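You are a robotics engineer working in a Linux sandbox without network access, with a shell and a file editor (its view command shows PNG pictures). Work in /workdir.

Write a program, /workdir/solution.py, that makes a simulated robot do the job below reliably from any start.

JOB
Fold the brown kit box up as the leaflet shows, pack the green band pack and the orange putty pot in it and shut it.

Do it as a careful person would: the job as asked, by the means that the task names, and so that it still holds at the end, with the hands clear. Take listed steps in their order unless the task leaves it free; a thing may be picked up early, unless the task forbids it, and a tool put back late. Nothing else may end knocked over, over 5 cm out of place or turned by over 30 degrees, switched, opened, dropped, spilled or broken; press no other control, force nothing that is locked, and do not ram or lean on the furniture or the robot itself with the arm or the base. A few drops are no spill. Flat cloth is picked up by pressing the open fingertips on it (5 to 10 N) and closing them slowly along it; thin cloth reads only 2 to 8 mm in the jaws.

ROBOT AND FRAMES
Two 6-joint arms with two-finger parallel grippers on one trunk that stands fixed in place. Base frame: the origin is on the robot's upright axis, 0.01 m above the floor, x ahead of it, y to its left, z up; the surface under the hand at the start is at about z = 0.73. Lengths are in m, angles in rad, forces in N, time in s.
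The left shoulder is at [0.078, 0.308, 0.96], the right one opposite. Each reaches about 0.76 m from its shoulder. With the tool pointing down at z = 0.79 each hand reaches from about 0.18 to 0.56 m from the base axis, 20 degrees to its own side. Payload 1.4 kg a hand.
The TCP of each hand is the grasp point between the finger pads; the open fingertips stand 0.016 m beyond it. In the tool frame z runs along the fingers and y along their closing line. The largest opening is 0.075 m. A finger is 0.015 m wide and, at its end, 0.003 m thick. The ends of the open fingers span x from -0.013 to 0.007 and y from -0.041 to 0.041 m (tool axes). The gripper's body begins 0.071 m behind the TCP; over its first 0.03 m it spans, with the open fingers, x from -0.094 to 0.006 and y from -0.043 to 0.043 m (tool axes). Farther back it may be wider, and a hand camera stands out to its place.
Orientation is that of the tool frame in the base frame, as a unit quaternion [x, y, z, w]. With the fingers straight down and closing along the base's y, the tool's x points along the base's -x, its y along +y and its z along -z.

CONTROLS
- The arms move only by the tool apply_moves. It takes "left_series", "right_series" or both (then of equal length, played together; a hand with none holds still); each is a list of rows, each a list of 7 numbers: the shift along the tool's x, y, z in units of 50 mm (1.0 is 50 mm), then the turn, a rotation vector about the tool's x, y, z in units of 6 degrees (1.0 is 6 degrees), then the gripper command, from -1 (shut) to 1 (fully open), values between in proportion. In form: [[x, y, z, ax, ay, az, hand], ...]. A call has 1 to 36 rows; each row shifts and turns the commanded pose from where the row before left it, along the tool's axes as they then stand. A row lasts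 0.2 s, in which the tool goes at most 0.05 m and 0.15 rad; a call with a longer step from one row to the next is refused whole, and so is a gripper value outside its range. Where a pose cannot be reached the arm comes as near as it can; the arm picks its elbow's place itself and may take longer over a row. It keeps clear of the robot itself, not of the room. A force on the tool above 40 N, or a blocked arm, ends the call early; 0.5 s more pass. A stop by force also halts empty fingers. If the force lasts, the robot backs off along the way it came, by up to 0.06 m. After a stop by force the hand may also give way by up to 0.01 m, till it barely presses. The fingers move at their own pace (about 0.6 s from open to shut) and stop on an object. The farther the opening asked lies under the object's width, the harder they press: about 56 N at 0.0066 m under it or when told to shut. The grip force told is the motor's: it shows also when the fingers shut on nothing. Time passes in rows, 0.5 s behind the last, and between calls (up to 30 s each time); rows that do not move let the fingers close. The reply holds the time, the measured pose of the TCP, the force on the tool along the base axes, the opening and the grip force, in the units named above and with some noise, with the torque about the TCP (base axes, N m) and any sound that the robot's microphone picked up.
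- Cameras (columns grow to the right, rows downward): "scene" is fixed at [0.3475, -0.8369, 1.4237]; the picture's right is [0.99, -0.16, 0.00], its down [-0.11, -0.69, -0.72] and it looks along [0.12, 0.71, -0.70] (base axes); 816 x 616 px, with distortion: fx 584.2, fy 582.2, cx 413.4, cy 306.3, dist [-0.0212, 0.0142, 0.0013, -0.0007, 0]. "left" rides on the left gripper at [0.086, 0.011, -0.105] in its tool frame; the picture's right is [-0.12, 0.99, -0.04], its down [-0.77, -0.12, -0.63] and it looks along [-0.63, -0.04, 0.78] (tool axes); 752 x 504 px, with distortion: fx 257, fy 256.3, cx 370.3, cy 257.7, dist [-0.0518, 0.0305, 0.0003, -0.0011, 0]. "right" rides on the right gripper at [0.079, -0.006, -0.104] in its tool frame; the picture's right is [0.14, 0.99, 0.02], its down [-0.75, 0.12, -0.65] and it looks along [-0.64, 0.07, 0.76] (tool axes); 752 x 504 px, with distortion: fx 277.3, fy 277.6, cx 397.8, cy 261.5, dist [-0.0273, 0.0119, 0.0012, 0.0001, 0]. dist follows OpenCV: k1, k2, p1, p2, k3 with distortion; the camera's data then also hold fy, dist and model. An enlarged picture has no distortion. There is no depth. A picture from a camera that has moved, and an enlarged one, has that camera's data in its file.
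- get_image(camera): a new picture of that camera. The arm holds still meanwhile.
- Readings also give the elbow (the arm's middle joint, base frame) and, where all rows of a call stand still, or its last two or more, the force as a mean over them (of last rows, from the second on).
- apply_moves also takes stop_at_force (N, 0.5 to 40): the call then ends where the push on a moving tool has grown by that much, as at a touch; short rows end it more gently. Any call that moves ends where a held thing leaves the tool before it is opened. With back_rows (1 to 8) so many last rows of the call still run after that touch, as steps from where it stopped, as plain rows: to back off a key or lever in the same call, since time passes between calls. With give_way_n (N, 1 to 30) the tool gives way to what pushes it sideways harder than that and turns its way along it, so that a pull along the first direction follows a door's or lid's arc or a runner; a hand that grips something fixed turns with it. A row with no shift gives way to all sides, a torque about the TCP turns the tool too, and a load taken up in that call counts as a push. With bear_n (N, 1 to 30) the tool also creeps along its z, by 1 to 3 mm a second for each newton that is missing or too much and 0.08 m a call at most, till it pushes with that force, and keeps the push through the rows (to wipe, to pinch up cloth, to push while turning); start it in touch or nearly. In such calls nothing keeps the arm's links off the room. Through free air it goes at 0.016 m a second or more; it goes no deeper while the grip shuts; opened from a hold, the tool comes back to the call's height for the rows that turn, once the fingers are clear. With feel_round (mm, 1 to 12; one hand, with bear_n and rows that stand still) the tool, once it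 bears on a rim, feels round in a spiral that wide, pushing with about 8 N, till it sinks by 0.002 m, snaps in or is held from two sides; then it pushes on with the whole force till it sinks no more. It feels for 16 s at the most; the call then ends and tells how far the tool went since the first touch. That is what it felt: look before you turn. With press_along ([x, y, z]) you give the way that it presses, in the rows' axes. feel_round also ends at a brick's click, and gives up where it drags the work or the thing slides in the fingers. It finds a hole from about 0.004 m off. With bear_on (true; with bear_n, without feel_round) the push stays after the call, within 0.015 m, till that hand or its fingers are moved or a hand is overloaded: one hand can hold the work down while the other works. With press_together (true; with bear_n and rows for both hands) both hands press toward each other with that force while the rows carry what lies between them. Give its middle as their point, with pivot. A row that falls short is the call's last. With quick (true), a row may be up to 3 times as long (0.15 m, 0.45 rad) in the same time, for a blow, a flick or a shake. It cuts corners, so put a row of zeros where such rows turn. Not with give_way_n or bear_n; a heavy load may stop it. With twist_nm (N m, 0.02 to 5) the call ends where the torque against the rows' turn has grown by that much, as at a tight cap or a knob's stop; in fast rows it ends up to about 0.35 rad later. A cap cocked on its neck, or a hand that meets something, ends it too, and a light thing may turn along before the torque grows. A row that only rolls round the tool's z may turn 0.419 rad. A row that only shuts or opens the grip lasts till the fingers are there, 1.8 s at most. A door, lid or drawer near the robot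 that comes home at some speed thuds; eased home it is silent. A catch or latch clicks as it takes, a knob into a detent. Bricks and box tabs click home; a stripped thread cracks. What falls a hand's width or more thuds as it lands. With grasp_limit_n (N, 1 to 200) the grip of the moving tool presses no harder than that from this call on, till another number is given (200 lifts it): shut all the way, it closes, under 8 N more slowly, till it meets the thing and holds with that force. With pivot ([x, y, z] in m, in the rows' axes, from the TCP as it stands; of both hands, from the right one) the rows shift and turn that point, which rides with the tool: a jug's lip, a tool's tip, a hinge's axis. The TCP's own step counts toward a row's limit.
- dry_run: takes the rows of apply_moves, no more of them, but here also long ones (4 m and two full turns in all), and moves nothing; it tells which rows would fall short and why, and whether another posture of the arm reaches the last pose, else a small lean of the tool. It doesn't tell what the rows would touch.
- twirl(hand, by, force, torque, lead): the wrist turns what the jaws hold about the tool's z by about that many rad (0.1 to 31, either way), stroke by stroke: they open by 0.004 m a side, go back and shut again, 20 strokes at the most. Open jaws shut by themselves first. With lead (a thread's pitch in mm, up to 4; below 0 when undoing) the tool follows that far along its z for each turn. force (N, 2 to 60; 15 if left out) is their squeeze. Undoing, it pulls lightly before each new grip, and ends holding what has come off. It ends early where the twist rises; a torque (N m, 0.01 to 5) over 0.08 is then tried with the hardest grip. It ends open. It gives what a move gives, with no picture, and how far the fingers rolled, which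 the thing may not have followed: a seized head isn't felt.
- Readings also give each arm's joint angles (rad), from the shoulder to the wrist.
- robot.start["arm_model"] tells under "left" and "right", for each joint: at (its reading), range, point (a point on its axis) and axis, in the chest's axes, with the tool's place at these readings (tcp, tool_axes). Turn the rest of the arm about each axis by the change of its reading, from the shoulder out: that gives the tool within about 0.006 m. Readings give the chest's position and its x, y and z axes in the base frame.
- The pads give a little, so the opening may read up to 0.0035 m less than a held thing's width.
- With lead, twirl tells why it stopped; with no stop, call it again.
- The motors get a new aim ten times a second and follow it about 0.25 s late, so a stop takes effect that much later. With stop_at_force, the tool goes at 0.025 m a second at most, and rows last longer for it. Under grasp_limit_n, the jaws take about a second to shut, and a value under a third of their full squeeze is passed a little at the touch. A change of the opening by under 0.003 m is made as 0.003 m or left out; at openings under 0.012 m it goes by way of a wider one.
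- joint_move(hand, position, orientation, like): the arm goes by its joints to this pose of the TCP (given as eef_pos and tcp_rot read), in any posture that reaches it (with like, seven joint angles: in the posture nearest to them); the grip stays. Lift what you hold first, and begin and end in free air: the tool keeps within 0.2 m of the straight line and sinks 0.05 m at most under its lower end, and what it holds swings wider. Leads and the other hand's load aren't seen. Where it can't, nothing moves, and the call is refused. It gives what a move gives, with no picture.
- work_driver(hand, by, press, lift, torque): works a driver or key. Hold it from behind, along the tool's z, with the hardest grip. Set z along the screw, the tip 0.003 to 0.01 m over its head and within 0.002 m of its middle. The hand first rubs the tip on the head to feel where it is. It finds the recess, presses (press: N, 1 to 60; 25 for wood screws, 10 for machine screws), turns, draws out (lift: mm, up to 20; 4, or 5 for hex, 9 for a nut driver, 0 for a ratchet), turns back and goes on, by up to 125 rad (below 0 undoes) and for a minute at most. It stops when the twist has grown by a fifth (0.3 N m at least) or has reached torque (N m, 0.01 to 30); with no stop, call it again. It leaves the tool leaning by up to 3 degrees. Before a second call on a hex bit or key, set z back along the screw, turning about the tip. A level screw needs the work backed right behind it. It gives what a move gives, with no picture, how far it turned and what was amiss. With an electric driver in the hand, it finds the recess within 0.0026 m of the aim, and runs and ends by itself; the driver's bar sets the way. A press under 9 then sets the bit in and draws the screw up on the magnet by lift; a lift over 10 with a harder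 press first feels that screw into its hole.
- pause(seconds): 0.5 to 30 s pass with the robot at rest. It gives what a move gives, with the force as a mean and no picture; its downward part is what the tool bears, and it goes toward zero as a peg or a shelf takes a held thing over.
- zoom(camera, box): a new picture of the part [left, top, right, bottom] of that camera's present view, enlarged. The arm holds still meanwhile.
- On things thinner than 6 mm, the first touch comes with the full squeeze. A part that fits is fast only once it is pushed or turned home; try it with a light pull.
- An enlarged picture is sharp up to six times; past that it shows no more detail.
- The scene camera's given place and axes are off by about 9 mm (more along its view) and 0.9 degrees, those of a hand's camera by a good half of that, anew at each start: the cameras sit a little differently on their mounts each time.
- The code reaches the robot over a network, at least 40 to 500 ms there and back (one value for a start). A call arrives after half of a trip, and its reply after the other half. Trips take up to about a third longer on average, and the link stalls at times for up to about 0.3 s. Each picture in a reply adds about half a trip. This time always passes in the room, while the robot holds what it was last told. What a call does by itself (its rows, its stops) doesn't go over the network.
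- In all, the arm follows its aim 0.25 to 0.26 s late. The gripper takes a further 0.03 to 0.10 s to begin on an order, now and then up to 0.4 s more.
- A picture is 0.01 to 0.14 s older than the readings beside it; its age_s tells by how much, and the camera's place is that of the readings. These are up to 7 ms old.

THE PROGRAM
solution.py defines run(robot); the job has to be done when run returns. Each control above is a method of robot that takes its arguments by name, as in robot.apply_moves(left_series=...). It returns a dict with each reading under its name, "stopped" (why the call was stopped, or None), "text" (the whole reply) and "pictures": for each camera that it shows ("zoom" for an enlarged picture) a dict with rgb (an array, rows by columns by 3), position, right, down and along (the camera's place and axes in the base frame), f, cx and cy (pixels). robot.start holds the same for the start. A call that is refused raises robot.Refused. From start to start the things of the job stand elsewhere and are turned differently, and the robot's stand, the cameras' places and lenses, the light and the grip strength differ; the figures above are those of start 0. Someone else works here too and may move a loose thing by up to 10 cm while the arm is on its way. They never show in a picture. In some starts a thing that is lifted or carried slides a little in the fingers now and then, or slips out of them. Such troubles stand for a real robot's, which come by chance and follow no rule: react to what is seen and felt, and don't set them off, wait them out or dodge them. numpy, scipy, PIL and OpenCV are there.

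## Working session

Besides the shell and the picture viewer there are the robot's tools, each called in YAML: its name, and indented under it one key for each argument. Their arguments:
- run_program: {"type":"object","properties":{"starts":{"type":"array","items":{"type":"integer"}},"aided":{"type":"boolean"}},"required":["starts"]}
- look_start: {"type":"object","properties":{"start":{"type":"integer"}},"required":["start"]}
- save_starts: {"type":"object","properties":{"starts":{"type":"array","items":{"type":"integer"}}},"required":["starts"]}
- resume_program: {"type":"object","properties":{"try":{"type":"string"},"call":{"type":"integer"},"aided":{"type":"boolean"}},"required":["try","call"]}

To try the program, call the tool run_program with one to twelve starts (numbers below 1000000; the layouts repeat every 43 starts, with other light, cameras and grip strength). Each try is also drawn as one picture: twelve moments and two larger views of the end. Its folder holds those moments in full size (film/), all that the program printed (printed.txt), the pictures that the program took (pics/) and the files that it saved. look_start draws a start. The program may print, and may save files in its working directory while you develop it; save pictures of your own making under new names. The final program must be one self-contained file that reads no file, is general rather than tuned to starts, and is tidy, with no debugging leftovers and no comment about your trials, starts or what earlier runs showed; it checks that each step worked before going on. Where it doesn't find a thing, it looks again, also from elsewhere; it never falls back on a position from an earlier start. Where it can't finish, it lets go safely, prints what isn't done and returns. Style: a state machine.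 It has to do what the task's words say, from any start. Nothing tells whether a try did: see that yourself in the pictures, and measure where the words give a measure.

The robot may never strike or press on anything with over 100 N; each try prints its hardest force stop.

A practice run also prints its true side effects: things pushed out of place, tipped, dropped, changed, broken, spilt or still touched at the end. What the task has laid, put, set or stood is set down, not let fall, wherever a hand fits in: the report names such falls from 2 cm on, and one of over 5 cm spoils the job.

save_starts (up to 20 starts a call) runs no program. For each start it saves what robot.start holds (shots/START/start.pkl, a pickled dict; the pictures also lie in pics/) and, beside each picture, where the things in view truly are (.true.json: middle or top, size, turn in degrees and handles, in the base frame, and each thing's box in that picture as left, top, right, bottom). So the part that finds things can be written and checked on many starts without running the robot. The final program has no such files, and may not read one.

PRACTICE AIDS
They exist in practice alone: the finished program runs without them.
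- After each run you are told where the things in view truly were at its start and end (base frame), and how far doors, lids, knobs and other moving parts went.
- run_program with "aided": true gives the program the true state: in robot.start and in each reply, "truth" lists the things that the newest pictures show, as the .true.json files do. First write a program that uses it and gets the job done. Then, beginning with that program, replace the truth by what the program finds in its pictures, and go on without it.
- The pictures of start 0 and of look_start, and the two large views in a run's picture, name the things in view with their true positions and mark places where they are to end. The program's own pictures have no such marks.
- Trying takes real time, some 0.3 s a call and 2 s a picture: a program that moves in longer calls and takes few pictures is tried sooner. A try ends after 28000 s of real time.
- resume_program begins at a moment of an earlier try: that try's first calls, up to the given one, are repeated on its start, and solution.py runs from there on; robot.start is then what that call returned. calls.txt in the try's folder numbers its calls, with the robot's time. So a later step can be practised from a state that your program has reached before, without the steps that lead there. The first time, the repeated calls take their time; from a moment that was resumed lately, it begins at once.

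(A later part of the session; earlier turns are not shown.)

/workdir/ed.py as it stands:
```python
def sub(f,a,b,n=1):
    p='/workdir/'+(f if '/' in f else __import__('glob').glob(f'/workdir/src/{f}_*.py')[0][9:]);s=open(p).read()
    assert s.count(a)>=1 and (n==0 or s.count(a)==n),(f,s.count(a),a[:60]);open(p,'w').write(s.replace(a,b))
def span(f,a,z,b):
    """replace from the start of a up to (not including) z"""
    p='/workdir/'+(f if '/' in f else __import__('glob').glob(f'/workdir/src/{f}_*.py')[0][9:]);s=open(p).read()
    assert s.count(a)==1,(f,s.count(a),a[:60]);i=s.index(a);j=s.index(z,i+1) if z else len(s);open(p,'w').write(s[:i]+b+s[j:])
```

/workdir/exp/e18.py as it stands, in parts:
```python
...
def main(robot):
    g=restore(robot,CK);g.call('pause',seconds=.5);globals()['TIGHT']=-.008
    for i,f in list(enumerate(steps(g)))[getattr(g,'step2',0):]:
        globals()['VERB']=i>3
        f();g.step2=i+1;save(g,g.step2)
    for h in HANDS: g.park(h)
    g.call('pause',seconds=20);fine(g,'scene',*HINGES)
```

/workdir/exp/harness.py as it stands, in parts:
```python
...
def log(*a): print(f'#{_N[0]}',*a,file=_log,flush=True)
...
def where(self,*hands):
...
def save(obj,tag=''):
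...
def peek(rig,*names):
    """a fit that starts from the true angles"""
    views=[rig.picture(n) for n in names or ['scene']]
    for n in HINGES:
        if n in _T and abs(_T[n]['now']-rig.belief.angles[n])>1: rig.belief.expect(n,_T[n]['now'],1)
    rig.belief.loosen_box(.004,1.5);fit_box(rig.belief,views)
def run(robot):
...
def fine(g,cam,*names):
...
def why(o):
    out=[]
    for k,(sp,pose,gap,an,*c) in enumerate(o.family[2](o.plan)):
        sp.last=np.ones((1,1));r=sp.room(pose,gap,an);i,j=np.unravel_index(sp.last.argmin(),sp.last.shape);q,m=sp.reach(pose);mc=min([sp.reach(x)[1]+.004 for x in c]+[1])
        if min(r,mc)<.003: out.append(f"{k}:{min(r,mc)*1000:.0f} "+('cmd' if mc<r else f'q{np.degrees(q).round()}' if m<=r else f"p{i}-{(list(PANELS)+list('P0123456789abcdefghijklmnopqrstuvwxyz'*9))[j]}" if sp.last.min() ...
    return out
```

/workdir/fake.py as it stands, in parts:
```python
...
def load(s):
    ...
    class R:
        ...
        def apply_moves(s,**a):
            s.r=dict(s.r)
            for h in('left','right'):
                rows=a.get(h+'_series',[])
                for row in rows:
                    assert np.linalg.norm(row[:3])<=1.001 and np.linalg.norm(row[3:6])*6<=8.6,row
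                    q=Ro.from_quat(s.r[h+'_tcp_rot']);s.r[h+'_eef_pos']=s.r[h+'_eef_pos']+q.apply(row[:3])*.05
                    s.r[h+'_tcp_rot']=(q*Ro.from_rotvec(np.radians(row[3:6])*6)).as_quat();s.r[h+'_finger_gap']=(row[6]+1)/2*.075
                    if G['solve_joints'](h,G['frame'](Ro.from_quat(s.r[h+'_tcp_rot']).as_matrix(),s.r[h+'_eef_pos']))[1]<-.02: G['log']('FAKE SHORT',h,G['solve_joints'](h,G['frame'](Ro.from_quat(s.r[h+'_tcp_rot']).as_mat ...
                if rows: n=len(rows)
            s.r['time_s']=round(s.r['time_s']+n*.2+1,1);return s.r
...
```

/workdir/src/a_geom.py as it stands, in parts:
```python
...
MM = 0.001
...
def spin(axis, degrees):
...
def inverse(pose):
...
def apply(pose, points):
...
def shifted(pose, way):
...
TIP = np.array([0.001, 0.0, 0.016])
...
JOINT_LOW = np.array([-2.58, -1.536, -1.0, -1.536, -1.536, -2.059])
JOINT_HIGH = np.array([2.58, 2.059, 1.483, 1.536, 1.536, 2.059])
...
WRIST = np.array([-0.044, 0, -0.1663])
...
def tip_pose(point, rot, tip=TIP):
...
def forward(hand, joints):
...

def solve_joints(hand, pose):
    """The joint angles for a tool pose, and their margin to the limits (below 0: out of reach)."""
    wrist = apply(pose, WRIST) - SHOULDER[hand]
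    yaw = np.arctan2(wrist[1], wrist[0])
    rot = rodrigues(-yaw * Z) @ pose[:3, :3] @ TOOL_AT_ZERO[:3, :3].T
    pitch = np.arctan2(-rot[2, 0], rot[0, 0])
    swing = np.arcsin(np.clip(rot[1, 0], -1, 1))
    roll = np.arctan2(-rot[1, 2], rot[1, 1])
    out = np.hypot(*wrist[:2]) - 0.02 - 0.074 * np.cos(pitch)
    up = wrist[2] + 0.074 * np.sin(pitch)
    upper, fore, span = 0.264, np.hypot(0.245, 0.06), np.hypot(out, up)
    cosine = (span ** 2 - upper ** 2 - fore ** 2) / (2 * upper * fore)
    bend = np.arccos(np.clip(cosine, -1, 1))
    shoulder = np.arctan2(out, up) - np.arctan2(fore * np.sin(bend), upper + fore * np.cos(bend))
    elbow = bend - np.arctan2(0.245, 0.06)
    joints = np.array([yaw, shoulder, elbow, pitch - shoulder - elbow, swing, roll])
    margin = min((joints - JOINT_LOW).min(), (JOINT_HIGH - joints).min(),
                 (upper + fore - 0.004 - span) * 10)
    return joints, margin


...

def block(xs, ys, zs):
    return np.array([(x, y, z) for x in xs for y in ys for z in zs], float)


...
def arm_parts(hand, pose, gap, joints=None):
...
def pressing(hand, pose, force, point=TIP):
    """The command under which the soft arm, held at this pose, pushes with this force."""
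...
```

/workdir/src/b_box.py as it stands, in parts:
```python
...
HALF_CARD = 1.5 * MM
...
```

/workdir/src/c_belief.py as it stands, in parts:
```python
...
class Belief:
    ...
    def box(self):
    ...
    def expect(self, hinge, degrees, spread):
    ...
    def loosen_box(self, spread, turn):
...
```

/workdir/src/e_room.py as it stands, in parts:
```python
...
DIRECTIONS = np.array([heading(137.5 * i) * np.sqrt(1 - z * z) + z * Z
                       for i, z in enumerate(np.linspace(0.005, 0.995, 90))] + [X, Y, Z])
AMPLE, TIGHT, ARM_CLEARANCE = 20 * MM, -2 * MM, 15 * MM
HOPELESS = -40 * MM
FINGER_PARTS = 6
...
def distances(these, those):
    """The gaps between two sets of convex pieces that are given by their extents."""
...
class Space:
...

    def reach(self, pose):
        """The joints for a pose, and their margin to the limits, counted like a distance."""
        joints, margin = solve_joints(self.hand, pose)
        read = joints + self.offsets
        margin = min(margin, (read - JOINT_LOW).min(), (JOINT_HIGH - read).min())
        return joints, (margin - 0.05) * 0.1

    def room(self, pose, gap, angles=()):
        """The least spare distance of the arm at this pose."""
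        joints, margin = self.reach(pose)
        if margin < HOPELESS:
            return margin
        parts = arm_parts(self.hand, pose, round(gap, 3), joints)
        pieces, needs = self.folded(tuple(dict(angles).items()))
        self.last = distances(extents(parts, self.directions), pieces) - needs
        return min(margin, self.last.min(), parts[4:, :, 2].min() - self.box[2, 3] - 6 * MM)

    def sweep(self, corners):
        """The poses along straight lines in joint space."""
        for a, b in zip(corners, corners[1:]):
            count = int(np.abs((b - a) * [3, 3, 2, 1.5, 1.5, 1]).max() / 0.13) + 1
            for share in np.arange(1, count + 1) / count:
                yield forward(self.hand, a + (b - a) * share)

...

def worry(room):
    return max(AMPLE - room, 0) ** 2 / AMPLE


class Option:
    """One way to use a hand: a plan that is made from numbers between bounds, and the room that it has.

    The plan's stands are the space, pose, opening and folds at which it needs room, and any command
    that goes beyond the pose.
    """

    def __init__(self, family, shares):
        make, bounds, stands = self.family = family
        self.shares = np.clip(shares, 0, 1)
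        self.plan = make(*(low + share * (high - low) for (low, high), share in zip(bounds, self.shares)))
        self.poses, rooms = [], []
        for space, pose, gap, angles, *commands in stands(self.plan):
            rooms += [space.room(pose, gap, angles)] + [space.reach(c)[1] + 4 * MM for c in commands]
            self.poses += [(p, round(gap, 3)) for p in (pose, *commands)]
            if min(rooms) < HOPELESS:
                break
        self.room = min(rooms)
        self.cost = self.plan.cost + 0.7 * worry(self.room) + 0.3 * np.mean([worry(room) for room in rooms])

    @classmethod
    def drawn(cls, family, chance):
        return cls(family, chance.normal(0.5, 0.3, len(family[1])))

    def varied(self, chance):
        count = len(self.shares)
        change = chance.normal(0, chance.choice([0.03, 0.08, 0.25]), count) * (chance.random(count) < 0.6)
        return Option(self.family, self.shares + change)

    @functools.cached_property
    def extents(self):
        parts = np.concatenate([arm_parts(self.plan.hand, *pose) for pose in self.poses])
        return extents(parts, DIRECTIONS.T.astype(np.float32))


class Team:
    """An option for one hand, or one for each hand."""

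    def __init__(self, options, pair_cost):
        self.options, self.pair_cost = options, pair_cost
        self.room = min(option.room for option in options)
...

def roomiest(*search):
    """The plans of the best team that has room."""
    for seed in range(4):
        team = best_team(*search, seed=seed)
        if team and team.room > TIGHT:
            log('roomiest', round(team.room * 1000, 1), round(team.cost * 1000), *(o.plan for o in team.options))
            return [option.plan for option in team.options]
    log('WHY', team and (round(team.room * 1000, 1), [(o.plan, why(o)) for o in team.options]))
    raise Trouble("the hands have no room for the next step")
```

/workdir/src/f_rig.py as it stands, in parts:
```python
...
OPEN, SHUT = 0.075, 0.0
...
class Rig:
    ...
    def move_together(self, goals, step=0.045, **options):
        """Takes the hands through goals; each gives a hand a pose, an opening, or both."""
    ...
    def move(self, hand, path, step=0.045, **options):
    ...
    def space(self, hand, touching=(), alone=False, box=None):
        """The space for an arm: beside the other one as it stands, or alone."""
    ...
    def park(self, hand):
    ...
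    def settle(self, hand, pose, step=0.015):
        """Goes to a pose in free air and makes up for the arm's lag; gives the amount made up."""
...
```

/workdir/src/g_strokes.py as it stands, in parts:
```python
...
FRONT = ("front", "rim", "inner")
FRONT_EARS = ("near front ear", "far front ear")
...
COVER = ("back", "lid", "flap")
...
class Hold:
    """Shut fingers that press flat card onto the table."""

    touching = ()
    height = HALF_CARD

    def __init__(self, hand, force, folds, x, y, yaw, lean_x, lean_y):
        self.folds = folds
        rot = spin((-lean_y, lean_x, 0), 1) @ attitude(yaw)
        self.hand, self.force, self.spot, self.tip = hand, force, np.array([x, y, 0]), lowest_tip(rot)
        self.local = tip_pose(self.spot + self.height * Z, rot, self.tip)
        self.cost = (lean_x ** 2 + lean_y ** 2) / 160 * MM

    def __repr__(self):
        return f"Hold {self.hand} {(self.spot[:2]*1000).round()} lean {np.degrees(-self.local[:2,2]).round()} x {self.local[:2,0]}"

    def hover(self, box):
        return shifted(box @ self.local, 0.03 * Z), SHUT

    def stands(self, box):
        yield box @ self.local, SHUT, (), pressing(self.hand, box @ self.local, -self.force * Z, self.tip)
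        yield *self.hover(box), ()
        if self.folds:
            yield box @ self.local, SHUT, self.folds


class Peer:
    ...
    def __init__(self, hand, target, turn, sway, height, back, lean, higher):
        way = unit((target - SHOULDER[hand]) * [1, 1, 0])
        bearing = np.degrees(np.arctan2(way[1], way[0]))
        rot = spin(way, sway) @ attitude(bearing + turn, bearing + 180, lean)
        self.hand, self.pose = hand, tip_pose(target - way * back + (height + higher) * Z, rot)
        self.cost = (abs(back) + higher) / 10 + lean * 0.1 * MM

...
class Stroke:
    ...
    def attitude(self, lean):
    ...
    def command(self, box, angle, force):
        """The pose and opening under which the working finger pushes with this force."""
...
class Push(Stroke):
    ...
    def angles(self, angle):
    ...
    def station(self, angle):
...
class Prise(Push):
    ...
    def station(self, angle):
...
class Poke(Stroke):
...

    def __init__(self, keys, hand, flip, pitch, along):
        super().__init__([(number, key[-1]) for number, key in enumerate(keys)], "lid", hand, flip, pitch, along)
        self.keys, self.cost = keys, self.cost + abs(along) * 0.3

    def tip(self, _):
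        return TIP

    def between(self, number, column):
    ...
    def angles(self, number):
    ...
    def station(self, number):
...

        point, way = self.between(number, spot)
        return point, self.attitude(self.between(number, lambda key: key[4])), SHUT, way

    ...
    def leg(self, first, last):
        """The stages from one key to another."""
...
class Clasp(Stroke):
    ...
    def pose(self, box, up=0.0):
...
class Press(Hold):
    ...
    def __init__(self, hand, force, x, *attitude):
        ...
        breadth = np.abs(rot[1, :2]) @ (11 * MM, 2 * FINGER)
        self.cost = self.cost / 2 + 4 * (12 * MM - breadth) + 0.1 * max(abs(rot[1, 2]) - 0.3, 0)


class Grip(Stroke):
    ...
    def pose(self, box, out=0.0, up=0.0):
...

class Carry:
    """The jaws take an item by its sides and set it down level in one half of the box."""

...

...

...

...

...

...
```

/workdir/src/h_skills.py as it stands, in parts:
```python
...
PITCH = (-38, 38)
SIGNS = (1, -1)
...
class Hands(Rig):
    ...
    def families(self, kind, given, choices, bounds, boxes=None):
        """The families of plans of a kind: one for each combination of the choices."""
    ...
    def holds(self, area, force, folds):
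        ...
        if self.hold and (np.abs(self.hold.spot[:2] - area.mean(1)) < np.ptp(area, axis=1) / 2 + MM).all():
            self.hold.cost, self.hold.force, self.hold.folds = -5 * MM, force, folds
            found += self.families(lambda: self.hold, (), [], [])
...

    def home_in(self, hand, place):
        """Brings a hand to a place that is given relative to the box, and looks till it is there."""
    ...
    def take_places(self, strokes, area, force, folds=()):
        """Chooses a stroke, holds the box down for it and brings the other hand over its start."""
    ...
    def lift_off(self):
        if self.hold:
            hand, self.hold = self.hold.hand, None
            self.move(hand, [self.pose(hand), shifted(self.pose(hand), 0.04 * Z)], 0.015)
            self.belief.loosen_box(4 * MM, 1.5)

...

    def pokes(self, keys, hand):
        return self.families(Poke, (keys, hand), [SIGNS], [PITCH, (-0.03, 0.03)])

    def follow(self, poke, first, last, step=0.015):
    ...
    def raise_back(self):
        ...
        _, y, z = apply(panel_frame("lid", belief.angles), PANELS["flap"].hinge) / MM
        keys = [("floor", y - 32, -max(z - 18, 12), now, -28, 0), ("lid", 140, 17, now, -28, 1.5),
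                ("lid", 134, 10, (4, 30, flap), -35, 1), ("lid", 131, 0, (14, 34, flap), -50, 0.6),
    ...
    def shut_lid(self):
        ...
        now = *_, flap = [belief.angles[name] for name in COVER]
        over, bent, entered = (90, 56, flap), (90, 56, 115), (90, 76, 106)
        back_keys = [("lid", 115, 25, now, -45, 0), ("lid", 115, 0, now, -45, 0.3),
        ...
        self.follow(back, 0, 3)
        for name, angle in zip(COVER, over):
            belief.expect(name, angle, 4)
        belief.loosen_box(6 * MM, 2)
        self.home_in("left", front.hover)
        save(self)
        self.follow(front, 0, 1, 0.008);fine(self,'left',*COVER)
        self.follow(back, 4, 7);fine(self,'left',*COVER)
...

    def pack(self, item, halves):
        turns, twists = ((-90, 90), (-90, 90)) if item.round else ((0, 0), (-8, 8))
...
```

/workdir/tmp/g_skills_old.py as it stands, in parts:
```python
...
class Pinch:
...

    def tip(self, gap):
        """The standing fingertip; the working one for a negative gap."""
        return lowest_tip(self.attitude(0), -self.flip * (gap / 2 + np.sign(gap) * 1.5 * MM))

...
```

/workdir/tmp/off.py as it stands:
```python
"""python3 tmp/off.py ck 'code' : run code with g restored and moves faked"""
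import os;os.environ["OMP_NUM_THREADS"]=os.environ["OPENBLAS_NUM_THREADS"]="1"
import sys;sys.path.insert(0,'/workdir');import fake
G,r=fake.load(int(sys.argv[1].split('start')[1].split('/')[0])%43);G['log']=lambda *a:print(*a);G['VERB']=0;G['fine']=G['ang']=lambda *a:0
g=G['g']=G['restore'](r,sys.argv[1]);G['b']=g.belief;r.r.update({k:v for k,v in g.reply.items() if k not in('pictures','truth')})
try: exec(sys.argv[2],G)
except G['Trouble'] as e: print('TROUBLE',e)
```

```bash
cd /workdir && cp -r src old/src_067 && python3 - <<'E'
from ed import *
span('a',"def solve_joints(hand, pose):","    wrist = apply(pose, WRIST)",'''def solve_joints(hand, pose):
    """The joint angles for a tool pose, and by how much the arm could stretch further."""
''')
span('a',"    margin = min((joints - JOINT_LOW).min()","def block(",'''    return joints, upper + fore - 0.004 - span


def within_reach(hand, pose):
    joints, stretch = solve_joints(hand, pose)
    allowed = np.clip(joints, JOINT_LOW + 0.02, JOINT_HIGH - 0.02)
    return pose if stretch > 0 and (allowed == joints).all() else forward(hand, allowed)


''')
span('e',"    def reach(self, pose):","    def sweep(",'''    def reach(self, pose):
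        """The joints for a pose, and their margins to the limits, counted like distances."""
        joints, stretch = solve_joints(self.hand, pose)
        both = np.array([joints, joints + self.offsets])
        margins = np.minimum(both - JOINT_LOW, JOINT_HIGH - both).min(0)
        return joints, np.append(margins * 0.1, stretch) - 5 * MM

    def rooms(self, pose, gap, angles=()):
        """The spare distances of the arm at this pose: to its limits, to the table and to each piece."""
        joints, margins = self.reach(pose)
        parts = arm_parts(self.hand, pose, round(gap, 3), joints)
        pieces, needs = self.folded(tuple(dict(angles).items()))
        self.last = distances(extents(parts, self.directions), pieces) - needs
        return np.r_[margins, parts[4:, :, 2].min() - self.box[2, 3] - 6 * MM, self.last.min(0)]

    def room(self, pose, gap):
        return self.rooms(pose, gap).min()

''')
span('e',"def worry(room):","def roomiest(",'''class Option:
    """One way to use a hand: a plan that is made from numbers between bounds, and the room that it has.

    The plan's stands are the space, pose, opening and folds at which it needs room, and any command
    that goes beyond the pose.
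    """

    def __init__(self, family, shares):
        make, bounds, stands = self.family = family
        self.shares = np.clip(shares, 0, 1)
        self.plan = make(*(low + share * (high - low) for (low, high), share in zip(bounds, self.shares)))
        self.poses, rooms = [], []
        for space, pose, gap, angles, *commands in stands(self.plan):
            rooms += [space.rooms(pose, gap, angles)] + [space.reach(c)[1] + 4 * MM for c in commands]
            self.poses += [(p, round(gap, 3)) for p in (pose, *commands)]
        self.rooms = np.concatenate(rooms)

    @functools.cached_property
    def extents(self):
        parts = np.concatenate([arm_parts(self.plan.hand, *pose) for pose in self.poses])
        return extents(parts, DIRECTIONS.T.astype(np.float32))


class Team:
    """An option for one hand, or one for each hand."""

    def __init__(self, options, pair_cost=None):
        self.options, self.pair_cost = options, pair_cost
        self.plans = [option.plan for option in options]
        self.shares = np.concatenate([option.shares for option in options])
        rooms, costs = [option.rooms for option in options], [plan.cost for plan in self.plans]
        if len(options) == 2:
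            apart = distances(*(option.extents for option in options)).min(1)
            rooms.append(apart.reshape(len(options[0].poses), -1).min(1) - ARM_CLEARANCE)
            costs.append(pair_cost(*self.plans) if pair_cost else 0)
        rooms = np.concatenate(rooms)
        self.room = rooms.min()
        self.misfit = np.r_[0.08 * np.maximum(1 - rooms / AMPLE, 0) ** 2, np.sqrt(np.add(costs, MM))]
        self.cost = self.misfit @ self.misfit

    def changed(self, change):
        changes = np.split(change, [len(self.options[0].shares)])
        return Team([Option(option.family, option.shares + part) if part.any() else option
                     for option, part in zip(self.options, changes)], self.pair_cost)

    def improved(self, steps):
        """The team after some damped Gauss-Newton steps."""
        if not steps or not len(self.shares):
            return self
        nudges = np.where(self.shares < 0.5, 0.01, -0.01)
        slopes = np.array([self.changed(nudge).misfit - self.misfit for nudge in np.diag(nudges)]).T / nudges
        slopes[:, (self.shares % 1 == 0) & (self.misfit @ slopes * nudges > 0)] = 0
        for damping in (1, 8, 60, 400):
            normal = slopes.T @ slopes + damping * self.cost * np.eye(len(nudges))
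            better = self.changed(-np.linalg.solve(normal, self.misfit @ slopes))
            if better.cost < 0.99 * self.cost:
                return better.improved(steps - 1)
        return self


def cheapest(teams, count):
    return sorted(teams, key=lambda team: team.cost)[:count]


def best_team(firsts, seconds=(), pair_cost=None, seed=0):
    """Searches families of options, for one hand or for two, for the most room at the least cost."""
    chance = np.random.default_rng(seed)

    def draw(families, count, kept, steps):
        for family in families:
            drawn = chance.normal(0.5, 0.3, (count if family[1] else 1, len(family[1])))
            for team in cheapest([Team([Option(family, shares)]) for shares in drawn], kept):
                if team.room > HOPELESS:
                    yield team.improved(steps)

    teams = list(draw(firsts, 8, 2, 1))
    if seconds:
        teams = [Team(first.options + second.options, pair_cost) for second in draw(seconds, 120, 12, 1)
                 for first in teams if first.plans[0].hand != second.plans[0].hand]
    for kept, steps in ((10, 1), (4, 3), (2, 10)):
        teams = [team.improved(steps) for team in cheapest(teams, kept)]
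    return cheapest(teams, 1)[0] if teams else None


''')
sub('e',"HOPELESS = -40 * MM","HOPELESS = -60 * MM")
sub('e',"return [option.plan for option in team.options]","return team.plans")
sub('h',"self.hold.cost, self.hold.force, self.hold.folds = -5 * MM, force, folds","self.hold.cost, self.hold.force, self.hold.folds = 0, force, folds")
sub('g',"self.cost = (lean_x ** 2 + lean_y ** 2) / 160 * MM","self.cost = (5 + (lean_x ** 2 + lean_y ** 2) / 160) * MM")
sub('g',"self.cost = (abs(back) + higher) / 10 + lean * 0.1 * MM","self.cost = (abs(back) + higher) / 10 + abs(lean) * 0.1 * MM")
sub('g',"4 * (12 * MM - breadth)","4 * (12.6 * MM - breadth)")
span('exp/harness.py',"        sp.last=np.ones","        if min(r,mc)","        r=sp.rooms(pose,gap,an).min();i,j=np.unravel_index(sp.last.argmin(),sp.last.shape);q,m=sp.reach(pose);m=m.min();mc=min([sp.reach(x)[1].min()+.004 for x in c]+[1])\n")
sub('/fake.py',"""if G['solve_joints'](h,G['frame'](Ro.from_quat(s.r[h+'_tcp_rot']).as_matrix(),s.r[h+'_eef_pos']))[1]<-.02:""","""if (lambda q,st:st<-.004 or (q<G['JOINT_LOW']-.02).any() or (q>G['JOINT_HIGH']+.02).any())(*G['solve_joints'](h,G['frame'](Ro.from_quat(s.r[h+'_tcp_rot']).as_matrix(),s.r[h+'_eef_pos']))):""")
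sub('g',"def __init__(self, keys, hand, flip, pitch, along):","def __init__(self, keys, hand, flip, pitch, along, sway):")
sub('g',"self.keys, self.cost = keys, self.cost + abs(along) * 0.3","self.keys, self.sway = keys, sway\n        self.cost += abs(along) * 0.3 + sway ** 2 * 10 * MM\n        self.text += f' s{sway:.1f}'")
sub('g',"        return point, self.attitude(self.between(number, lambda key: key[4])), SHUT, way","""        lean = self.between(number, lambda key: key[4])
        return point, self.attitude(lean) @ spin(Y, self.sway * (abs(lean) - 30)), SHUT, way""")
E
grep -n "solve_joints(.*\[1\]" src/* exp/e15.py exp/harness.py; ./mk exp/e18.py; time python3 tmp/off.py 067_start0/ck657.pkl 'g.raise_back()'
```

```text
Traceback (most recent call last):
  File "/workdir/tmp/off.py", line 6, in <module>
    try: exec(sys.argv[2],G)
         ~~~~^^^^^^^^^^^^^^^
  File "<string>", line 1, in <module>
  File "/workdir/solution.py", line 1680, in raise_back
    poke = self.take_places(self.pokes(keys, "right"), ((-45, 45), (20, 50)), 14, {"back": 91, "lid": 29})
  File "/workdir/solution.py", line 1460, in take_places
    stroke, hold = roomiest(strokes, self.holds(area, force, folds), off_line)
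                   ~~~~~~~~^^^^^^^^^^^^^^^^^^^^^^^^^^^^^^^^^^^^^^^^^^^^^^^^^^^
  File "/workdir/solution.py", line 888, in roomiest
    team = best_team(*search, seed=seed)
  File "/workdir/solution.py", line 876, in best_team
    teams = list(draw(firsts, 8, 2, 1))
  File "/workdir/solution.py", line 872, in draw
    for team in cheapest([Team([Option(family, shares)]) for shares in drawn], kept):
                                ~~~~~~^^^^^^^^^^^^^^^^
  File "/workdir/solution.py", line 811, in __init__
    self.plan = make(*(low + share * (high - low) for (low, high), share in zip(bounds, self.shares)))
                ~~~~^^^^^^^^^^^^^^^^^^^^^^^^^^^^^^^^^^^^^^^^^^^^^^^^^^^^^^^^^^^^^^^^^^^^^^^^^^^^^^^^^^
TypeError: Poke.__init__() missing 1 required positional argument: 'sway'

real	0m0.657s
user	0m0.447s
sys	0m0.080s
```

```bash
cd /workdir && python3 - <<'E'
from ed import *
sub('h',"[PITCH, (-0.03, 0.03)])","[PITCH, (-0.03, 0.03), (-0.7, 0.7)])")
E
./mk exp/e18.py; time python3 tmp/off.py 067_start0/ck657.pkl '
g.obstacles["right"][0][:,2]=np.minimum(g.obstacles["right"][0][:,2],g.table+.08)
TIGHT=1
g.raise_back()'
```

```text
WHY (np.float64(-19.0), [(Poke right lid at-3 f-1 p4 s0.0 g0, ['1:-2 p7-flap']), (Hold left [ 4. 24.] lean [-8. 31.] x [-0.1  0.8], ['0:3 p7-inner', '2:-19 p17-flap'])])
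TROUBLE the hands have no room for the next step
real	0m26.730s
user	0m22.579s
sys	0m3.709s
```

```bash
cd /workdir && python3 - <<'E'
from ed import *
sub('g','''class Carry:''','''class Clamp(Stroke):
    """The jaws hold the box by the top of its finished front wall, leaning away from the lid."""

    touching = FRONT + FRONT_EARS
    force, tip, gap = 3, TIP, 0.032

    def __init__(self, folds, hand, flip, pitch, along, lean):
        super().__init__((), "front", hand, flip, pitch, along)
        self.folds, self.spot = folds, np.array([along, 78 * MM, 42 * MM])
        self.local = tip_pose(self.spot, self.attitude(-lean))
        self.cost += lean * 0.3 * MM
        self.text += f" l{lean:.0f}"

    def hover(self, box):
        return shifted(box @ self.local, 0.04 * Z), self.gap

    def stands(self, box):
        return [(box @ self.local, self.gap, self.folds), (*self.hover(box), ())]


class Carry:''')
sub('g',"    height = HALF_CARD\n","    height, gap = HALF_CARD, SHUT\n")
sub('h',"""            hand, self.hold = self.hold.hand, None
            self.move(hand, [self.pose(hand), shifted(self.pose(hand), 0.04 * Z)], 0.015)
""","""            hand, gap, self.hold = self.hold.hand, self.hold.gap, None
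            self.move(hand, [self.pose(hand), gap, gap, shifted(self.pose(hand), 0.04 * Z)], 0.015)
""")
sub('h','''        poke = self.take_places(self.pokes(keys, "right"), ((-45, 45), (20, 50)), 14, {"back": 91, "lid": 29})
''','''        poke, clamp = roomiest(self.pokes(keys, "right"), self.families(
            Clamp, ({"back": 91, "lid": 29}, "left"), [SIGNS], [PITCH, (-0.05, 0.05), (0, 30)]))
        self.lift_off()
        self.home_in("left", clamp.hover)
        clamp.pose = shifted(belief.box @ clamp.local, self.settle("left", clamp.hover(belief.box)[0]))
        self.move("left", [clamp.pose, SHUT, SHUT], 0.012, grasp_limit_n=8)
        self.hold = clamp
        self.home_in("right", poke.hover)
''')
sub('h','''("floor", y - 32, -max(z - 18, 12), now, -28, 0), ("lid", 140, 17, now, -28, 1.5)''','''("floor", y - 32, -max(z - 18, 12), now, -28, 0), ("lid", 140, 17, now, -32, 1.5)''')
sub('exp/e18.py',"globals()['TIGHT']=-.008","globals()['TIGHT']=-.008;g.obstacles['right'][0][:,2]=np.minimum(g.obstacles['right'][0][:,2],g.table+.07)")
E
./mk exp/e18.py 067_start0/ck657.pkl; time python3 tmp/off.py 067_start0/ck657.pkl '
g.obstacles["right"][0][:,2]=np.minimum(g.obstacles["right"][0][:,2],g.table+.07)
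for f in steps(g)[5:]: f()'
```

```text
roomiest 2.5 11 Poke right lid at0 f-1 p4 s0.0 g0 Clamp left front at-21 f1 p-4 l4 g32
roomiest 0.4 40 Carry right band h1 t180 p11 r10 28,2 94
roomiest 8.1 8 Carry right pot h-1 t266 p12 r5 36,20 55
roomiest 13.0 1 Poke right lid at0 f-1 p-0 s0.1 g0
roomiest 0.2 21 Poke left lid at-0 f-1 p0 s0.1 g0
[ 0.3 -8.1 22.1] [ 5.5 12.2 -0.4]
[ 0.6 -8.2 23.9] [ 5.5 12.2 -0.4]
[ 0.4 -5.4 23.3] [ 5.3 10.6 -1.2]
real	0m7.910s
user	0m7.069s
sys	0m0.665s
```

resume_program:
  try: "067_start0"
  call: 657
  aided: true

```text
start 0: the program ran to its end; ended at 1305 s after 91 calls; force stops 0; side effects: none; picture: runs/068_start0/film.png
truly, at the start (base frame, m): brown kit box middle [0.387, -0.178, 0.732], turned -168.0 degrees; green band pack middle [0.556, 0.026, 0.749], turned 94.0 degrees; brown kit box inside top [0.388, -0.18, 0.733], turned -168.0 degrees; orange putty pot middle [0.591, -0.101, 0.752], turned 96.0 degrees; blue lead middle [0.452, 0.393, 0.743]; brown kit box right side middle [0.272, -0.202, 0.732], turned to -0.0 degrees (shut 90.0, open 0.0); red lead middle [0.452, 0.361, 0.743]; brown kit box back wall middle [0.409, -0.284, 0.732], turned to 0.0 degrees (shut 90.0, open 0.0); brown kit box right back ear middle [0.294, -0.307, 0.732], turned to -0.0 degrees (shut 90.0, open 0.0); black lead middle [0.453, 0.33, 0.743]; brown kit box front wall middle [0.366, -0.072, 0.732], turned to 0.1 degrees (shut 90.0, open 0.0); brown kit box right front ear middle [0.25, -0.097, 0.732], turned to 0.1 degrees (shut 90.0, open 0.0); blue plug middle [0.223, 0.39, 0.747], turned 90.0 degrees; red plug middle [0.224, 0.359, 0.747], turned -88.0 degrees; yellow lead middle [0.453, 0.299, 0.743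]; brown kit box wall top middle [0.36, -0.043, 0.732], turned to 0.0 degrees (shut 90.0, open 0.0)
truly, at the end (base frame, m): brown kit box middle [0.378, -0.047, 0.732], turned -178.0 degrees; green band pack middle [0.408, -0.049, 0.742], turned 96.0 degrees; brown kit box inside top [0.378, -0.049, 0.733], turned -178.0 degrees; orange putty pot middle [0.344, -0.033, 0.745], turned 152.0 degrees; brown kit box lid flap middle [0.384, -0.2, 0.929], turned to 66.5 degrees (shut 90.0, open 0.0); blue shorts middle [0.377, -0.625, 0.763], its own corners (two of the hem, then the upper outer ends) [[0.325, -0.616, 0.731], [0.333, -0.737, 0.731], [0.442, -0.748, 0.735], [0.466, -0.599, 0.733]], the middle of its top edge [0.395, -0.704, 0.731], 19% lying open; blue lead middle [0.452, 0.393, 0.743]; brown kit box right lid wing middle [0.298, -0.176, 0.852], turned to 95.2 degrees (shut 90.0, open 0.0); brown kit box lid middle [0.384, -0.191, 0.842], turned to 24.3 degrees (shut 90.0, open 0.0); suction unit middle [0.324, 0.179, 0.789], turned -179.0 degrees; electrotherapy board middle [0.453, 0.27, 0.735], turned -179.0 degrees; brown kit box left lid wing middle [0.468, -0.169, 0.852], turned to 94.8 degrees (shut 90.0, open 0.0); brown kit box back wall middle [0.382, -0.147, 0.751], turned to 46.3 degrees (shut 90.0, open 0.0); brown kit box right back ear middle [0.319, -0.127, 0.758], turned to 91.7 degrees (shut 90.0, open 0.0)
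truly, parts that move: brown kit box right side turns from 90 (shut) to 0 (open) degrees: -0 at the start, -0 to 89.8 on the way, 89.8 at the end; brown kit box back wall turns from 90 (shut) to 0 (open) degrees: 0 at the start, -0.3 to 90.5 on the way, 46.3 at the end; brown kit box right back ear turns from 90 (shut) to 0 (open) degrees: -0 at the start, -0 to 155.9 on the way, 91.7 at the end; brown kit box front wall turns from 90 (shut) to 0 (open) degrees: 0.1 at the start, 0.1 to 90.4 on the way, 89.5 at the end; brown kit box right front ear turns from 90 (shut) to 0 (open) degrees: 0.1 at the start, 0.1 to 90 on the way, 89.6 at the end; brown kit box wall top turns from 90 (shut) to 0 (open) degrees: 0 at the start, 0 to 89 on the way, 86.5 at the end; brown kit box lid turns from 90 (shut) to 0 (open) degrees: 0 at the start, 0 to 46.6 on the way, 24.3 at the end; brown kit box lid flap turns from 90 (shut) to 0 (open) degrees: 13.8 at the start, 13.8 to 115.8 on the way, 66.5 at the end
```

```bash
cd /workdir && ./L | cut -c1-200
```

```text
/workdir/runs/068_start0
#658 roomiest 2.5 11 Poke right lid at0 f-1 p4 s0.0 g0 Clamp left front at-21 f1 p-4 l4 g32
#661 fit l189/194 box [367 -84 736] 0.5 d [-11 -2 4] 0 front=90/90 rim=88/88 inner=91/92 lid=18/17 flap=67/67 near=90/90 nfe=90/90 nbe=92/92 nw=96/95 far=89/89 ffe=90 fbe=93 fw=95/95
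#666 fit r91/112 box [366 -87 736] 0.2 d [-13 -4 3] -1 tilt1 
#671 A lid=17.1 flap=66.5
#673 A back=3.7 lid=26.3 flap=66.5
#675 A back=9.0 lid=35.8 flap=66.5
#677 A back=11.9 lid=37.8 flap=66.5
#679 A back=11.8 lid=38.1 flap=66.0
#681 A back=37.2 lid=27.5 flap=66.0
#683 A back=58.3 lid=20.2 flap=66.0
#685 A back=85.1 lid=20.2
#687 A back=85.2 lid=20.2
#690 fit l172/179 box [365 -77 736] 0.2 d [-14 -5 4] -1 back=40/40 lid=20/20
#690 CHECKPOINT 6
#690 roomiest -0.4 41 Carry right band h1 t180 p12 r10 28,-3 94
#697 t1182.9 right tip [184.9 107.9 17.8] lag [0.8 -1.5 4.7] F [5.4 -0 7.9] gap 67.6 0.0 tilt [-8.6 -12.3]
#698 t1185.6 right tip [186.9 106.5 20.3] lag [2.1 -0.7 1.6] F [-7.5 -5.4 0.2] gap 46.7 10.4 tilt [-9 -12.2]
#700 fit r78/78 box [371 -71 736] 0.8 d [-8 1 4] 0 
#703 t1192.7 right tip [26.9 1.5 11] lag [-0.6 -3.6 -0.4] F [0.4 -1.5 2.1] gap 46.7 10.2 tilt [-8.2 -11.1]
#704 roomiest 7.4 8 Carry right pot h-1 t266 p12 r5 36,20 54
#710 t1210.3 right tip [213.3 -28 13.6] lag [1.5 -2.7 4.8] F [7.9 -1.7 7.6] gap 74.5 0.0 tilt [-5.5 -11.5]
#711 t1213.2 right tip [214 -29.5 15.6] lag [1.3 -1.5 -0.6] F [6.1 -0.3 1.4] gap 54.3 15.6 tilt [-6 -11.6]
#713 fit r110/115 box [369 -70 736] 0.7 d [-10 2 4] 0 
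#716 t1221.2 right tip [-39.7 23.1 8] lag [1.5 -3.6 -0.2] F [-0.2 -0.2 1.4] gap 54.3 14.9 tilt [6.2 -10.3]
#719 fit r107/110 s120/127 box [368 -70 736] 0.6 d [-11 2 4] 0 
#719 CHECKPOINT 7
#719 roomiest 14.0 1 Poke right lid at-0 f-1 p1 s0.0 g0
#719 roomiest -6.1 45 Poke left lid at1 f-1 p-2 s0.2 g0
#721 fit r37/44 box [369 -84 736] 0.2 d [-10 -12 4] -1 
#723 fit r32/45 box [369 -88 736] -0.1 d [-10 -16 4] -1 
#726 fit l145/178 box [368 -79 736] 0.5 d [-11 -7 4] -1 back=91/90 lid=46/47
#728 fit l139/173 box [368 -77 736] 0.5 d [-11 -5 4] 0 
#728 CHECKPOINT 
#730 A back=90.5 lid=46.6 flap=71.1
#732 A back=63.2 lid=27.6
#733 [1.1 -9.2 6.9] [1.5 7.7 2.4]
#734 A back=62.6 lid=25.0
#735 [1.4 -12.6 10] [1.4 7.8 2.5]
#736 A back=62.6 lid=25.0
#737 [0.4 -10.9 7.7] [1.1 7.3 2.2]
#738 A back=62.5 lid=25.0
#740 A back=54.8 lid=25.0
#742 A back=54.7 lid=25.0
#744 A back=54.7 lid=25.0
#744 CHECKPOINT 8
#748 A back=46.3 lid=24.3 flap=66.5 nbe=91.7 nw=95.2 fw=94.8
```

```bash
cd /workdir && python3 - <<'E'
from ed import *
span('h','''        for name, angle in zip(COVER, over):
            belief.expect(name, angle, 4)''','''        save(self)
''','''        beyond = 0
        for _ in range(3):
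            self.move("right", [shifted(back.command(belief.box, 3, 0.4)[0], belief.box[:3, :3] @ back.station(3)[3] * beyond)], 0.01)
            for name, angle in zip(COVER, over):
                belief.expect(name, angle, 4)
            belief.loosen_box(6 * MM, 2)
            self.home_in("left", front.hover)
            short = sum(over[:2]) - belief.angles["back"] - belief.angles["lid"]
            if abs(short) < 1.5:
                break
            beyond += np.radians(short) * 0.115
''')
sub('exp/harness.py',"rig.belief.loosen_box(.004,1.5);fit_box","fit_box")
E
./mk exp/e18.py 068_start0/ck719.pkl
```

```text
(no output)
```

resume_program:
  try: "068_start0"
  call: 719
  aided: true

```text
start 0: the program ran to its end; ended at 1309 s after 33 calls; force stops 0; side effects: none; picture: runs/069_start0/film.png
truly, at the start (base frame, m): brown kit box middle [0.387, -0.178, 0.732], turned -168.0 degrees; green band pack middle [0.556, 0.026, 0.749], turned 94.0 degrees; brown kit box inside top [0.388, -0.18, 0.733], turned -168.0 degrees; orange putty pot middle [0.591, -0.101, 0.752], turned 96.0 degrees; blue lead middle [0.452, 0.393, 0.743]; brown kit box right side middle [0.272, -0.202, 0.732], turned to -0.0 degrees (shut 90.0, open 0.0); red lead middle [0.452, 0.361, 0.743]; brown kit box back wall middle [0.409, -0.284, 0.732], turned to 0.0 degrees (shut 90.0, open 0.0); brown kit box right back ear middle [0.294, -0.307, 0.732], turned to -0.0 degrees (shut 90.0, open 0.0); black lead middle [0.453, 0.33, 0.743]; brown kit box front wall middle [0.366, -0.072, 0.732], turned to 0.1 degrees (shut 90.0, open 0.0); brown kit box right front ear middle [0.25, -0.097, 0.732], turned to 0.1 degrees (shut 90.0, open 0.0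); blue plug middle [0.223, 0.39, 0.747], turned 90.0 degrees; red plug middle [0.224, 0.359, 0.747], turned -88.0 degrees; yellow lead middle [0.453, 0.299, 0.743]; brown kit box wall top middle [0.36, -0.043, 0.732], turned to 0.0 degrees (shut 90.0, open 0.0)
truly, at the end (base frame, m): brown kit box middle [0.38, -0.049, 0.732], turned -179.0 degrees; green band pack middle [0.41, -0.052, 0.742], turned 95.0 degrees; brown kit box inside top [0.38, -0.051, 0.733], turned -179.0 degrees; orange putty pot middle [0.346, -0.034, 0.745], turned 151.0 degrees; blue shorts middle [0.377, -0.625, 0.763], its own corners (two of the hem, then the upper outer ends) [[0.325, -0.616, 0.731], [0.333, -0.737, 0.731], [0.442, -0.748, 0.735], [0.466, -0.599, 0.733]], the middle of its top edge [0.395, -0.704, 0.731], 19% lying open; brown kit box lid flap middle [0.382, -0.184, 0.933], turned to 67.0 degrees (shut 90.0, open 0.0); blue lead middle [0.452, 0.393, 0.743]; brown kit box right lid wing middle [0.297, -0.166, 0.853], turned to 95.2 degrees (shut 90.0, open 0.0); brown kit box lid middle [0.382, -0.184, 0.845], turned to 29.5 degrees (shut 90.0, open 0.0); suction unit middle [0.324, 0.179, 0.789], turned -179.0 degrees; electrotherapy board middle [0.453, 0.27, 0.735], turned -179.0 degrees; brown kit box left lid wing middle [0.467, -0.163, 0.853], turned to 94.8 degrees (shut 90.0, open 0.0); brown kit box back wall middle [0.382, -0.149, 0.751], turned to 47.3 degrees (shut 90.0, open 0.0); brown kit box right back ear middle [0.319, -0.127, 0.758], turned to 91.6 degrees (shut 90.0, open 0.0)
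truly, parts that move: brown kit box right side turns from 90 (shut) to 0 (open) degrees: -0 at the start, -0 to 89.8 on the way, 89.8 at the end; brown kit box back wall turns from 90 (shut) to 0 (open) degrees: 0 at the start, -1.7 to 90.5 on the way, 47.3 at the end; brown kit box right back ear turns from 90 (shut) to 0 (open) degrees: -0 at the start, -0 to 91.8 on the way, 91.6 at the end; brown kit box front wall turns from 90 (shut) to 0 (open) degrees: 0.1 at the start, 0.1 to 90.4 on the way, 89.5 at the end; brown kit box right front ear turns from 90 (shut) to 0 (open) degrees: 0.1 at the start, 0.1 to 90 on the way, 89.6 at the end; brown kit box wall top turns from 90 (shut) to 0 (open) degrees: 0 at the start, 0 to 89 on the way, 86.5 at the end; brown kit box inner wall turns from 90 (shut) to 0 (open) degrees: 91.5 at the start, 91.5 to 92.7 on the way, 92.7 at the end; brown kit box lid flap turns from 90 (shut) to 0 (open) degrees: 66.6 at the start, 66 to 110.6 on the way, 67 at the end
```

```bash
cd /workdir && ./L | cut -c1-200
```

```text
/workdir/runs/069_start0
#720 roomiest 14.0 1 Poke right lid at-0 f-1 p1 s0.0 g0
#720 roomiest -6.1 45 Poke left lid at1 f-1 p-2 s0.2 g0
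#722 fit r39/44 box [368 -70 736] 0.5 d [-11 2 4] -1 front=90 rim=86/86 inner=93/93 back=39/39 lid=19/19 flap=67/66 near=89/90 nfe=90 nbe=92/92 nw=96/95 far=89/89 ffe=90 fbe=93/93 fw=95/95
#726 fit l137/170 box [368 -74 736] 0.9 d [-12 -4 4] 0 back=91/90 lid=53/53
#729 fit l141/169 box [367 -76 736] 0.6 d [-13 -6 4] 0 
#732 fit l158/169 box [367 -76 736] 0.5 d [-13 -6 4] 0 
#732 CHECKPOINT 
#734 A back=90.5 lid=54.0 flap=66.0
#736 A back=90.4 lid=52.1 flap=66.2
#737 [-2.3 -6.3 6.4] [2.8 6.2 1.7]
#738 A back=86.4 lid=49.0 flap=110.6
#739 [0.5 -12.3 8.8] [2.4 8.4 2.4]
#740 A back=66.2 lid=30.5
#741 [-1 -11.9 8] [3 8.7 2.7]
#742 A back=66.1 lid=30.4
#744 A back=53.9 lid=29.8
#746 A back=53.8 lid=29.8
#748 A back=53.8 lid=29.8
#748 CHECKPOINT 8
#752 A back=47.3 lid=29.5 flap=67.0 nbe=91.6 nw=95.2 fw=94.8
```

```bash
cd /workdir && python3 - <<'E'
from ed import *
span('h','''        over, bent, entered = (90, 56, flap)''','''    def pack(''','''        over, bent, entered = (90, 65, flap), (90, 65, 115), (90, 77, 106)
        back_keys = [("lid", 70, 25, now, -48, 0), ("lid", 70, 0, now, -48, 0.3), ("lid", 70, 0, (86, 44, flap), -36, 0.6),
                     ("lid", 70, 0, over, -33, 0.8), ("lid", 70, 0, entered, -28, 2.5),
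                     ("lid", 70, 0, (90, 91, 90), -20, 6), ("lid", 70, 60, (90, 90, 90), -20, 0)]
        front_keys = [("flap", 28, 15, over, 25, 0), ("flap", 28, 0, over, 25, 0.5), ("flap", 28, 0, bent, 30, 2),
                      ("flap", 23, 0, entered, 30, 2), ("flap", 15, 25, entered, 25, 0)]
        back, = roomiest(self.pokes(back_keys, "right", OPEN))
        front, = roomiest(self.pokes(front_keys, "left"))
        self.park("left")
        self.home_in("right", back.hover)
        self.follow(back, 0, 3)
        trim = 0 * Z
        for _ in range(3):
            for name, angle in zip(COVER, over):
                belief.expect(name, angle, 4)
            belief.loosen_box(6 * MM, 2)
            self.home_in("left", front.hover)
            short = sum(over[:2]) - belief.angles["back"] - belief.angles["lid"]
            if abs(short) < 2:
                break
            trim = trim - np.radians(short) * 0.06 * Z
            self.move("right", [shifted(back.command(belief.box, 3, 0.8)[0], trim)], 0.01)
        save(self)

        def backing(number, push):
            pose, _ = back.command(belief.box, *back.leg(number, number)[0])
            return pressing("right", shifted(pose, trim), 0.7 * push * belief.box[:3, 1])

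        for k in (0,1,2):
            self.move_together([{"left": front.command(belief.box, number, force), "right": backing(max(number + 1, 3), force)}
                                for number, force in front.leg(k, k+1)], 0.008)
            log((apply(inverse(belief.box)@self.pose('left'),TIP)-front.station(k+1)[0])*1000,(apply(inverse(belief.box)@self.pose('right'),back.tip(OPEN))-back.station(max(3,k+2))[0])*1000);fine(self,'left',*COVER)
        self.move_together([{"left": front.command(belief.box, 4, 0), "right": backing(4, 0)}], 0.008);fine(self,'left',*COVER)
        self.follow(back, 4, 5, 0.008);fine(self,'left',*COVER)
        self.follow(back, 5, 6, 0.01);fine(self,'left',*COVER)

''')
sub('h','''    def pokes(self, keys, hand):
        return self.families(Poke, (keys, hand),''','''    def pokes(self, keys, hand, gap=SHUT):
        return self.families(Poke, (keys, gap, hand),''')
sub('g',"def __init__(self, keys, hand, flip, pitch, along, sway):","def __init__(self, keys, gap, hand, flip, pitch, along, sway):")
sub('g',"self.keys, self.sway = keys, sway","self.keys, self.gap, self.sway = keys, gap, sway")
sub('g',"""    def tip(self, _):
        return TIP
""","""    def tip(self, gap):
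        return TIP - self.flip * gap / 2 * Y
""")
sub('g',"(abs(lean) - 30)), SHUT, way","(abs(lean) - 30)), self.gap, way")
E
./mk exp/e18.py 068_start0/ck719.pkl; python3 tmp/off.py 068_start0/ck719.pkl 'TIGHT=-.008;g.shut_lid()'
```

```text
roomiest -7.4 35 Poke right lid at-1 f-1 p6 s-0.1 g75
roomiest 2.5 12 Poke left lid at-0 f-1 p-0 s0.1 g0
[ 4.8  1.8 -0.5] [ 3.9  0.1 -2.1]
[ 6.8 -7.4  3.6] [4.  2.9 0.3]
[ 6.8 -7.5  3.8] [ 4.1  0.1 -2.8]
```

resume_program:
  try: "068_start0"
  call: 719
  aided: true

```text
start 0: the program ran to its end; ended at 1305 s after 32 calls; force stops 0; side effects: none; picture: runs/070_start0/film.png
truly, at the start (base frame, m): brown kit box middle [0.387, -0.178, 0.732], turned -168.0 degrees; green band pack middle [0.556, 0.026, 0.749], turned 94.0 degrees; brown kit box inside top [0.388, -0.18, 0.733], turned -168.0 degrees; orange putty pot middle [0.591, -0.101, 0.752], turned 96.0 degrees; blue lead middle [0.452, 0.393, 0.743]; brown kit box right side middle [0.272, -0.202, 0.732], turned to -0.0 degrees (shut 90.0, open 0.0); red lead middle [0.452, 0.361, 0.743]; brown kit box back wall middle [0.409, -0.284, 0.732], turned to 0.0 degrees (shut 90.0, open 0.0); brown kit box right back ear middle [0.294, -0.307, 0.732], turned to -0.0 degrees (shut 90.0, open 0.0); black lead middle [0.453, 0.33, 0.743]; brown kit box front wall middle [0.366, -0.072, 0.732], turned to 0.1 degrees (shut 90.0, open 0.0); brown kit box right front ear middle [0.25, -0.097, 0.732], turned to 0.1 degrees (shut 90.0, open 0.0); blue plug middle [0.223, 0.39, 0.747], turned 90.0 degrees; red plug middle [0.224, 0.359, 0.747], turned -88.0 degrees; yellow lead middle [0.453, 0.299, 0.743]; brown kit box wall top middle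 [0.36, -0.043, 0.732], turned to 0.0 degrees (shut 90.0, open 0.0)
truly, at the end (base frame, m): brown kit box middle [0.375, -0.044, 0.732], turned 179.0 degrees; orange putty pot middle [0.342, -0.028, 0.745], turned 149.0 degrees; blue shorts middle [0.377, -0.625, 0.763], its own corners (two of the hem, then the upper outer ends) [[0.325, -0.616, 0.731], [0.333, -0.737, 0.731], [0.442, -0.748, 0.735], [0.466, -0.599, 0.733]], the middle of its top edge [0.395, -0.704, 0.731], 19% lying open; blue lead middle [0.452, 0.393, 0.743]; red lead middle [0.452, 0.361, 0.743]; black lead middle [0.453, 0.33, 0.743]; suction unit middle [0.324, 0.179, 0.789], turned -179.0 degrees; electrotherapy board middle [0.453, 0.27, 0.735], turned -179.0 degrees; brown kit box right back ear middle [0.311, -0.121, 0.758], turned to 89.5 degrees (shut 90.0, open 0.0); brown kit box back wall middle [0.373, -0.126, 0.758], turned to 87.7 degrees (shut 90.0, open 0.0)
truly, parts that move: brown kit box right side turns from 90 (shut) to 0 (open) degrees: -0 at the start, -0 to 89.8 on the way, 89.8 at the end; brown kit box back wall turns from 90 (shut) to 0 (open) degrees: 0 at the start, 0 to 90.5 on the way, 87.7 at the end; brown kit box right back ear turns from 90 (shut) to 0 (open) degrees: -0 at the start, -0 to 91.7 on the way, 89.5 at the end; brown kit box front wall turns from 90 (shut) to 0 (open) degrees: 0.1 at the start, 0.1 to 89.5 on the way, 89.5 at the end; brown kit box right front ear turns from 90 (shut) to 0 (open) degrees: 0.1 at the start, 0.1 to 89.6 on the way, 89.6 at the end; brown kit box wall top turns from 90 (shut) to 0 (open) degrees: 0 at the start, 0 to 86.5 on the way, 86.5 at the end; brown kit box inner wall turns from 90 (shut) to 0 (open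) degrees: 92.7 at the start, 92.7 to 92.7 on the way, 92.7 at the end; brown kit box left front ear turns from 90 (shut) to 0 (open) degrees: 89.6 at the start, 89.6 to 89.6 on the way, 89.6 at the end
```

```bash
cd /workdir && ./L | cut -c1-200
```

```text
/workdir/runs/070_start0
#720 roomiest -7.4 35 Poke right lid at-1 f-1 p6 s-0.1 g75
#720 roomiest 2.5 12 Poke left lid at-0 f-1 p-0 s0.1 g0
#723 fit r36/81 box [369 -70 736] 0.6 d [-10 2 4] 0 front=90/90 rim=86/86 inner=93/93 back=39/39 lid=20/19 flap=67/66 near=89/90 nfe=90/90 nbe=92 nw=96/95 far=89/89 ffe=90/90 fbe=93 fw=95/95
#726 fit l165/181 box [366 -53 735] -0.7 d [-11 -7 3] 0 back=92/90 lid=46/47
#728 fit l156/165 box [366 -53 735] -0.8 d [-11 -7 3] 0 
#731 fit l145/162 box [364 -48 735] -0.9 d [-11 -6 3] 0 lid=71/71
#734 fit l159/167 box [364 -44 735] -0.9 d [-12 -6 3] 0 lid=67/67
#735 CHECKPOINT 
#736 [-1.6 -0.2 3.1] [1.1 -1.3 -8.1]
#737 A back=90.5 lid=64.2 flap=66.0
#738 [-1.2 -1 2.5] [1.2 -0.1 -7.7]
#739 A back=85.6 lid=73.4 flap=92.1
#740 [-1.1 -5.6 4.7] [1 -1.5 -4.8]
#741 A back=87.3 lid=80.5 flap=93.7
#743 A back=87.4 lid=82.7 flap=93.3
#745 A back=87.7 lid=93.5 flap=86.3
#747 A back=87.7 lid=94.0 flap=85.8
#747 CHECKPOINT 8
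#751 A back=87.7 nbe=89.5
```

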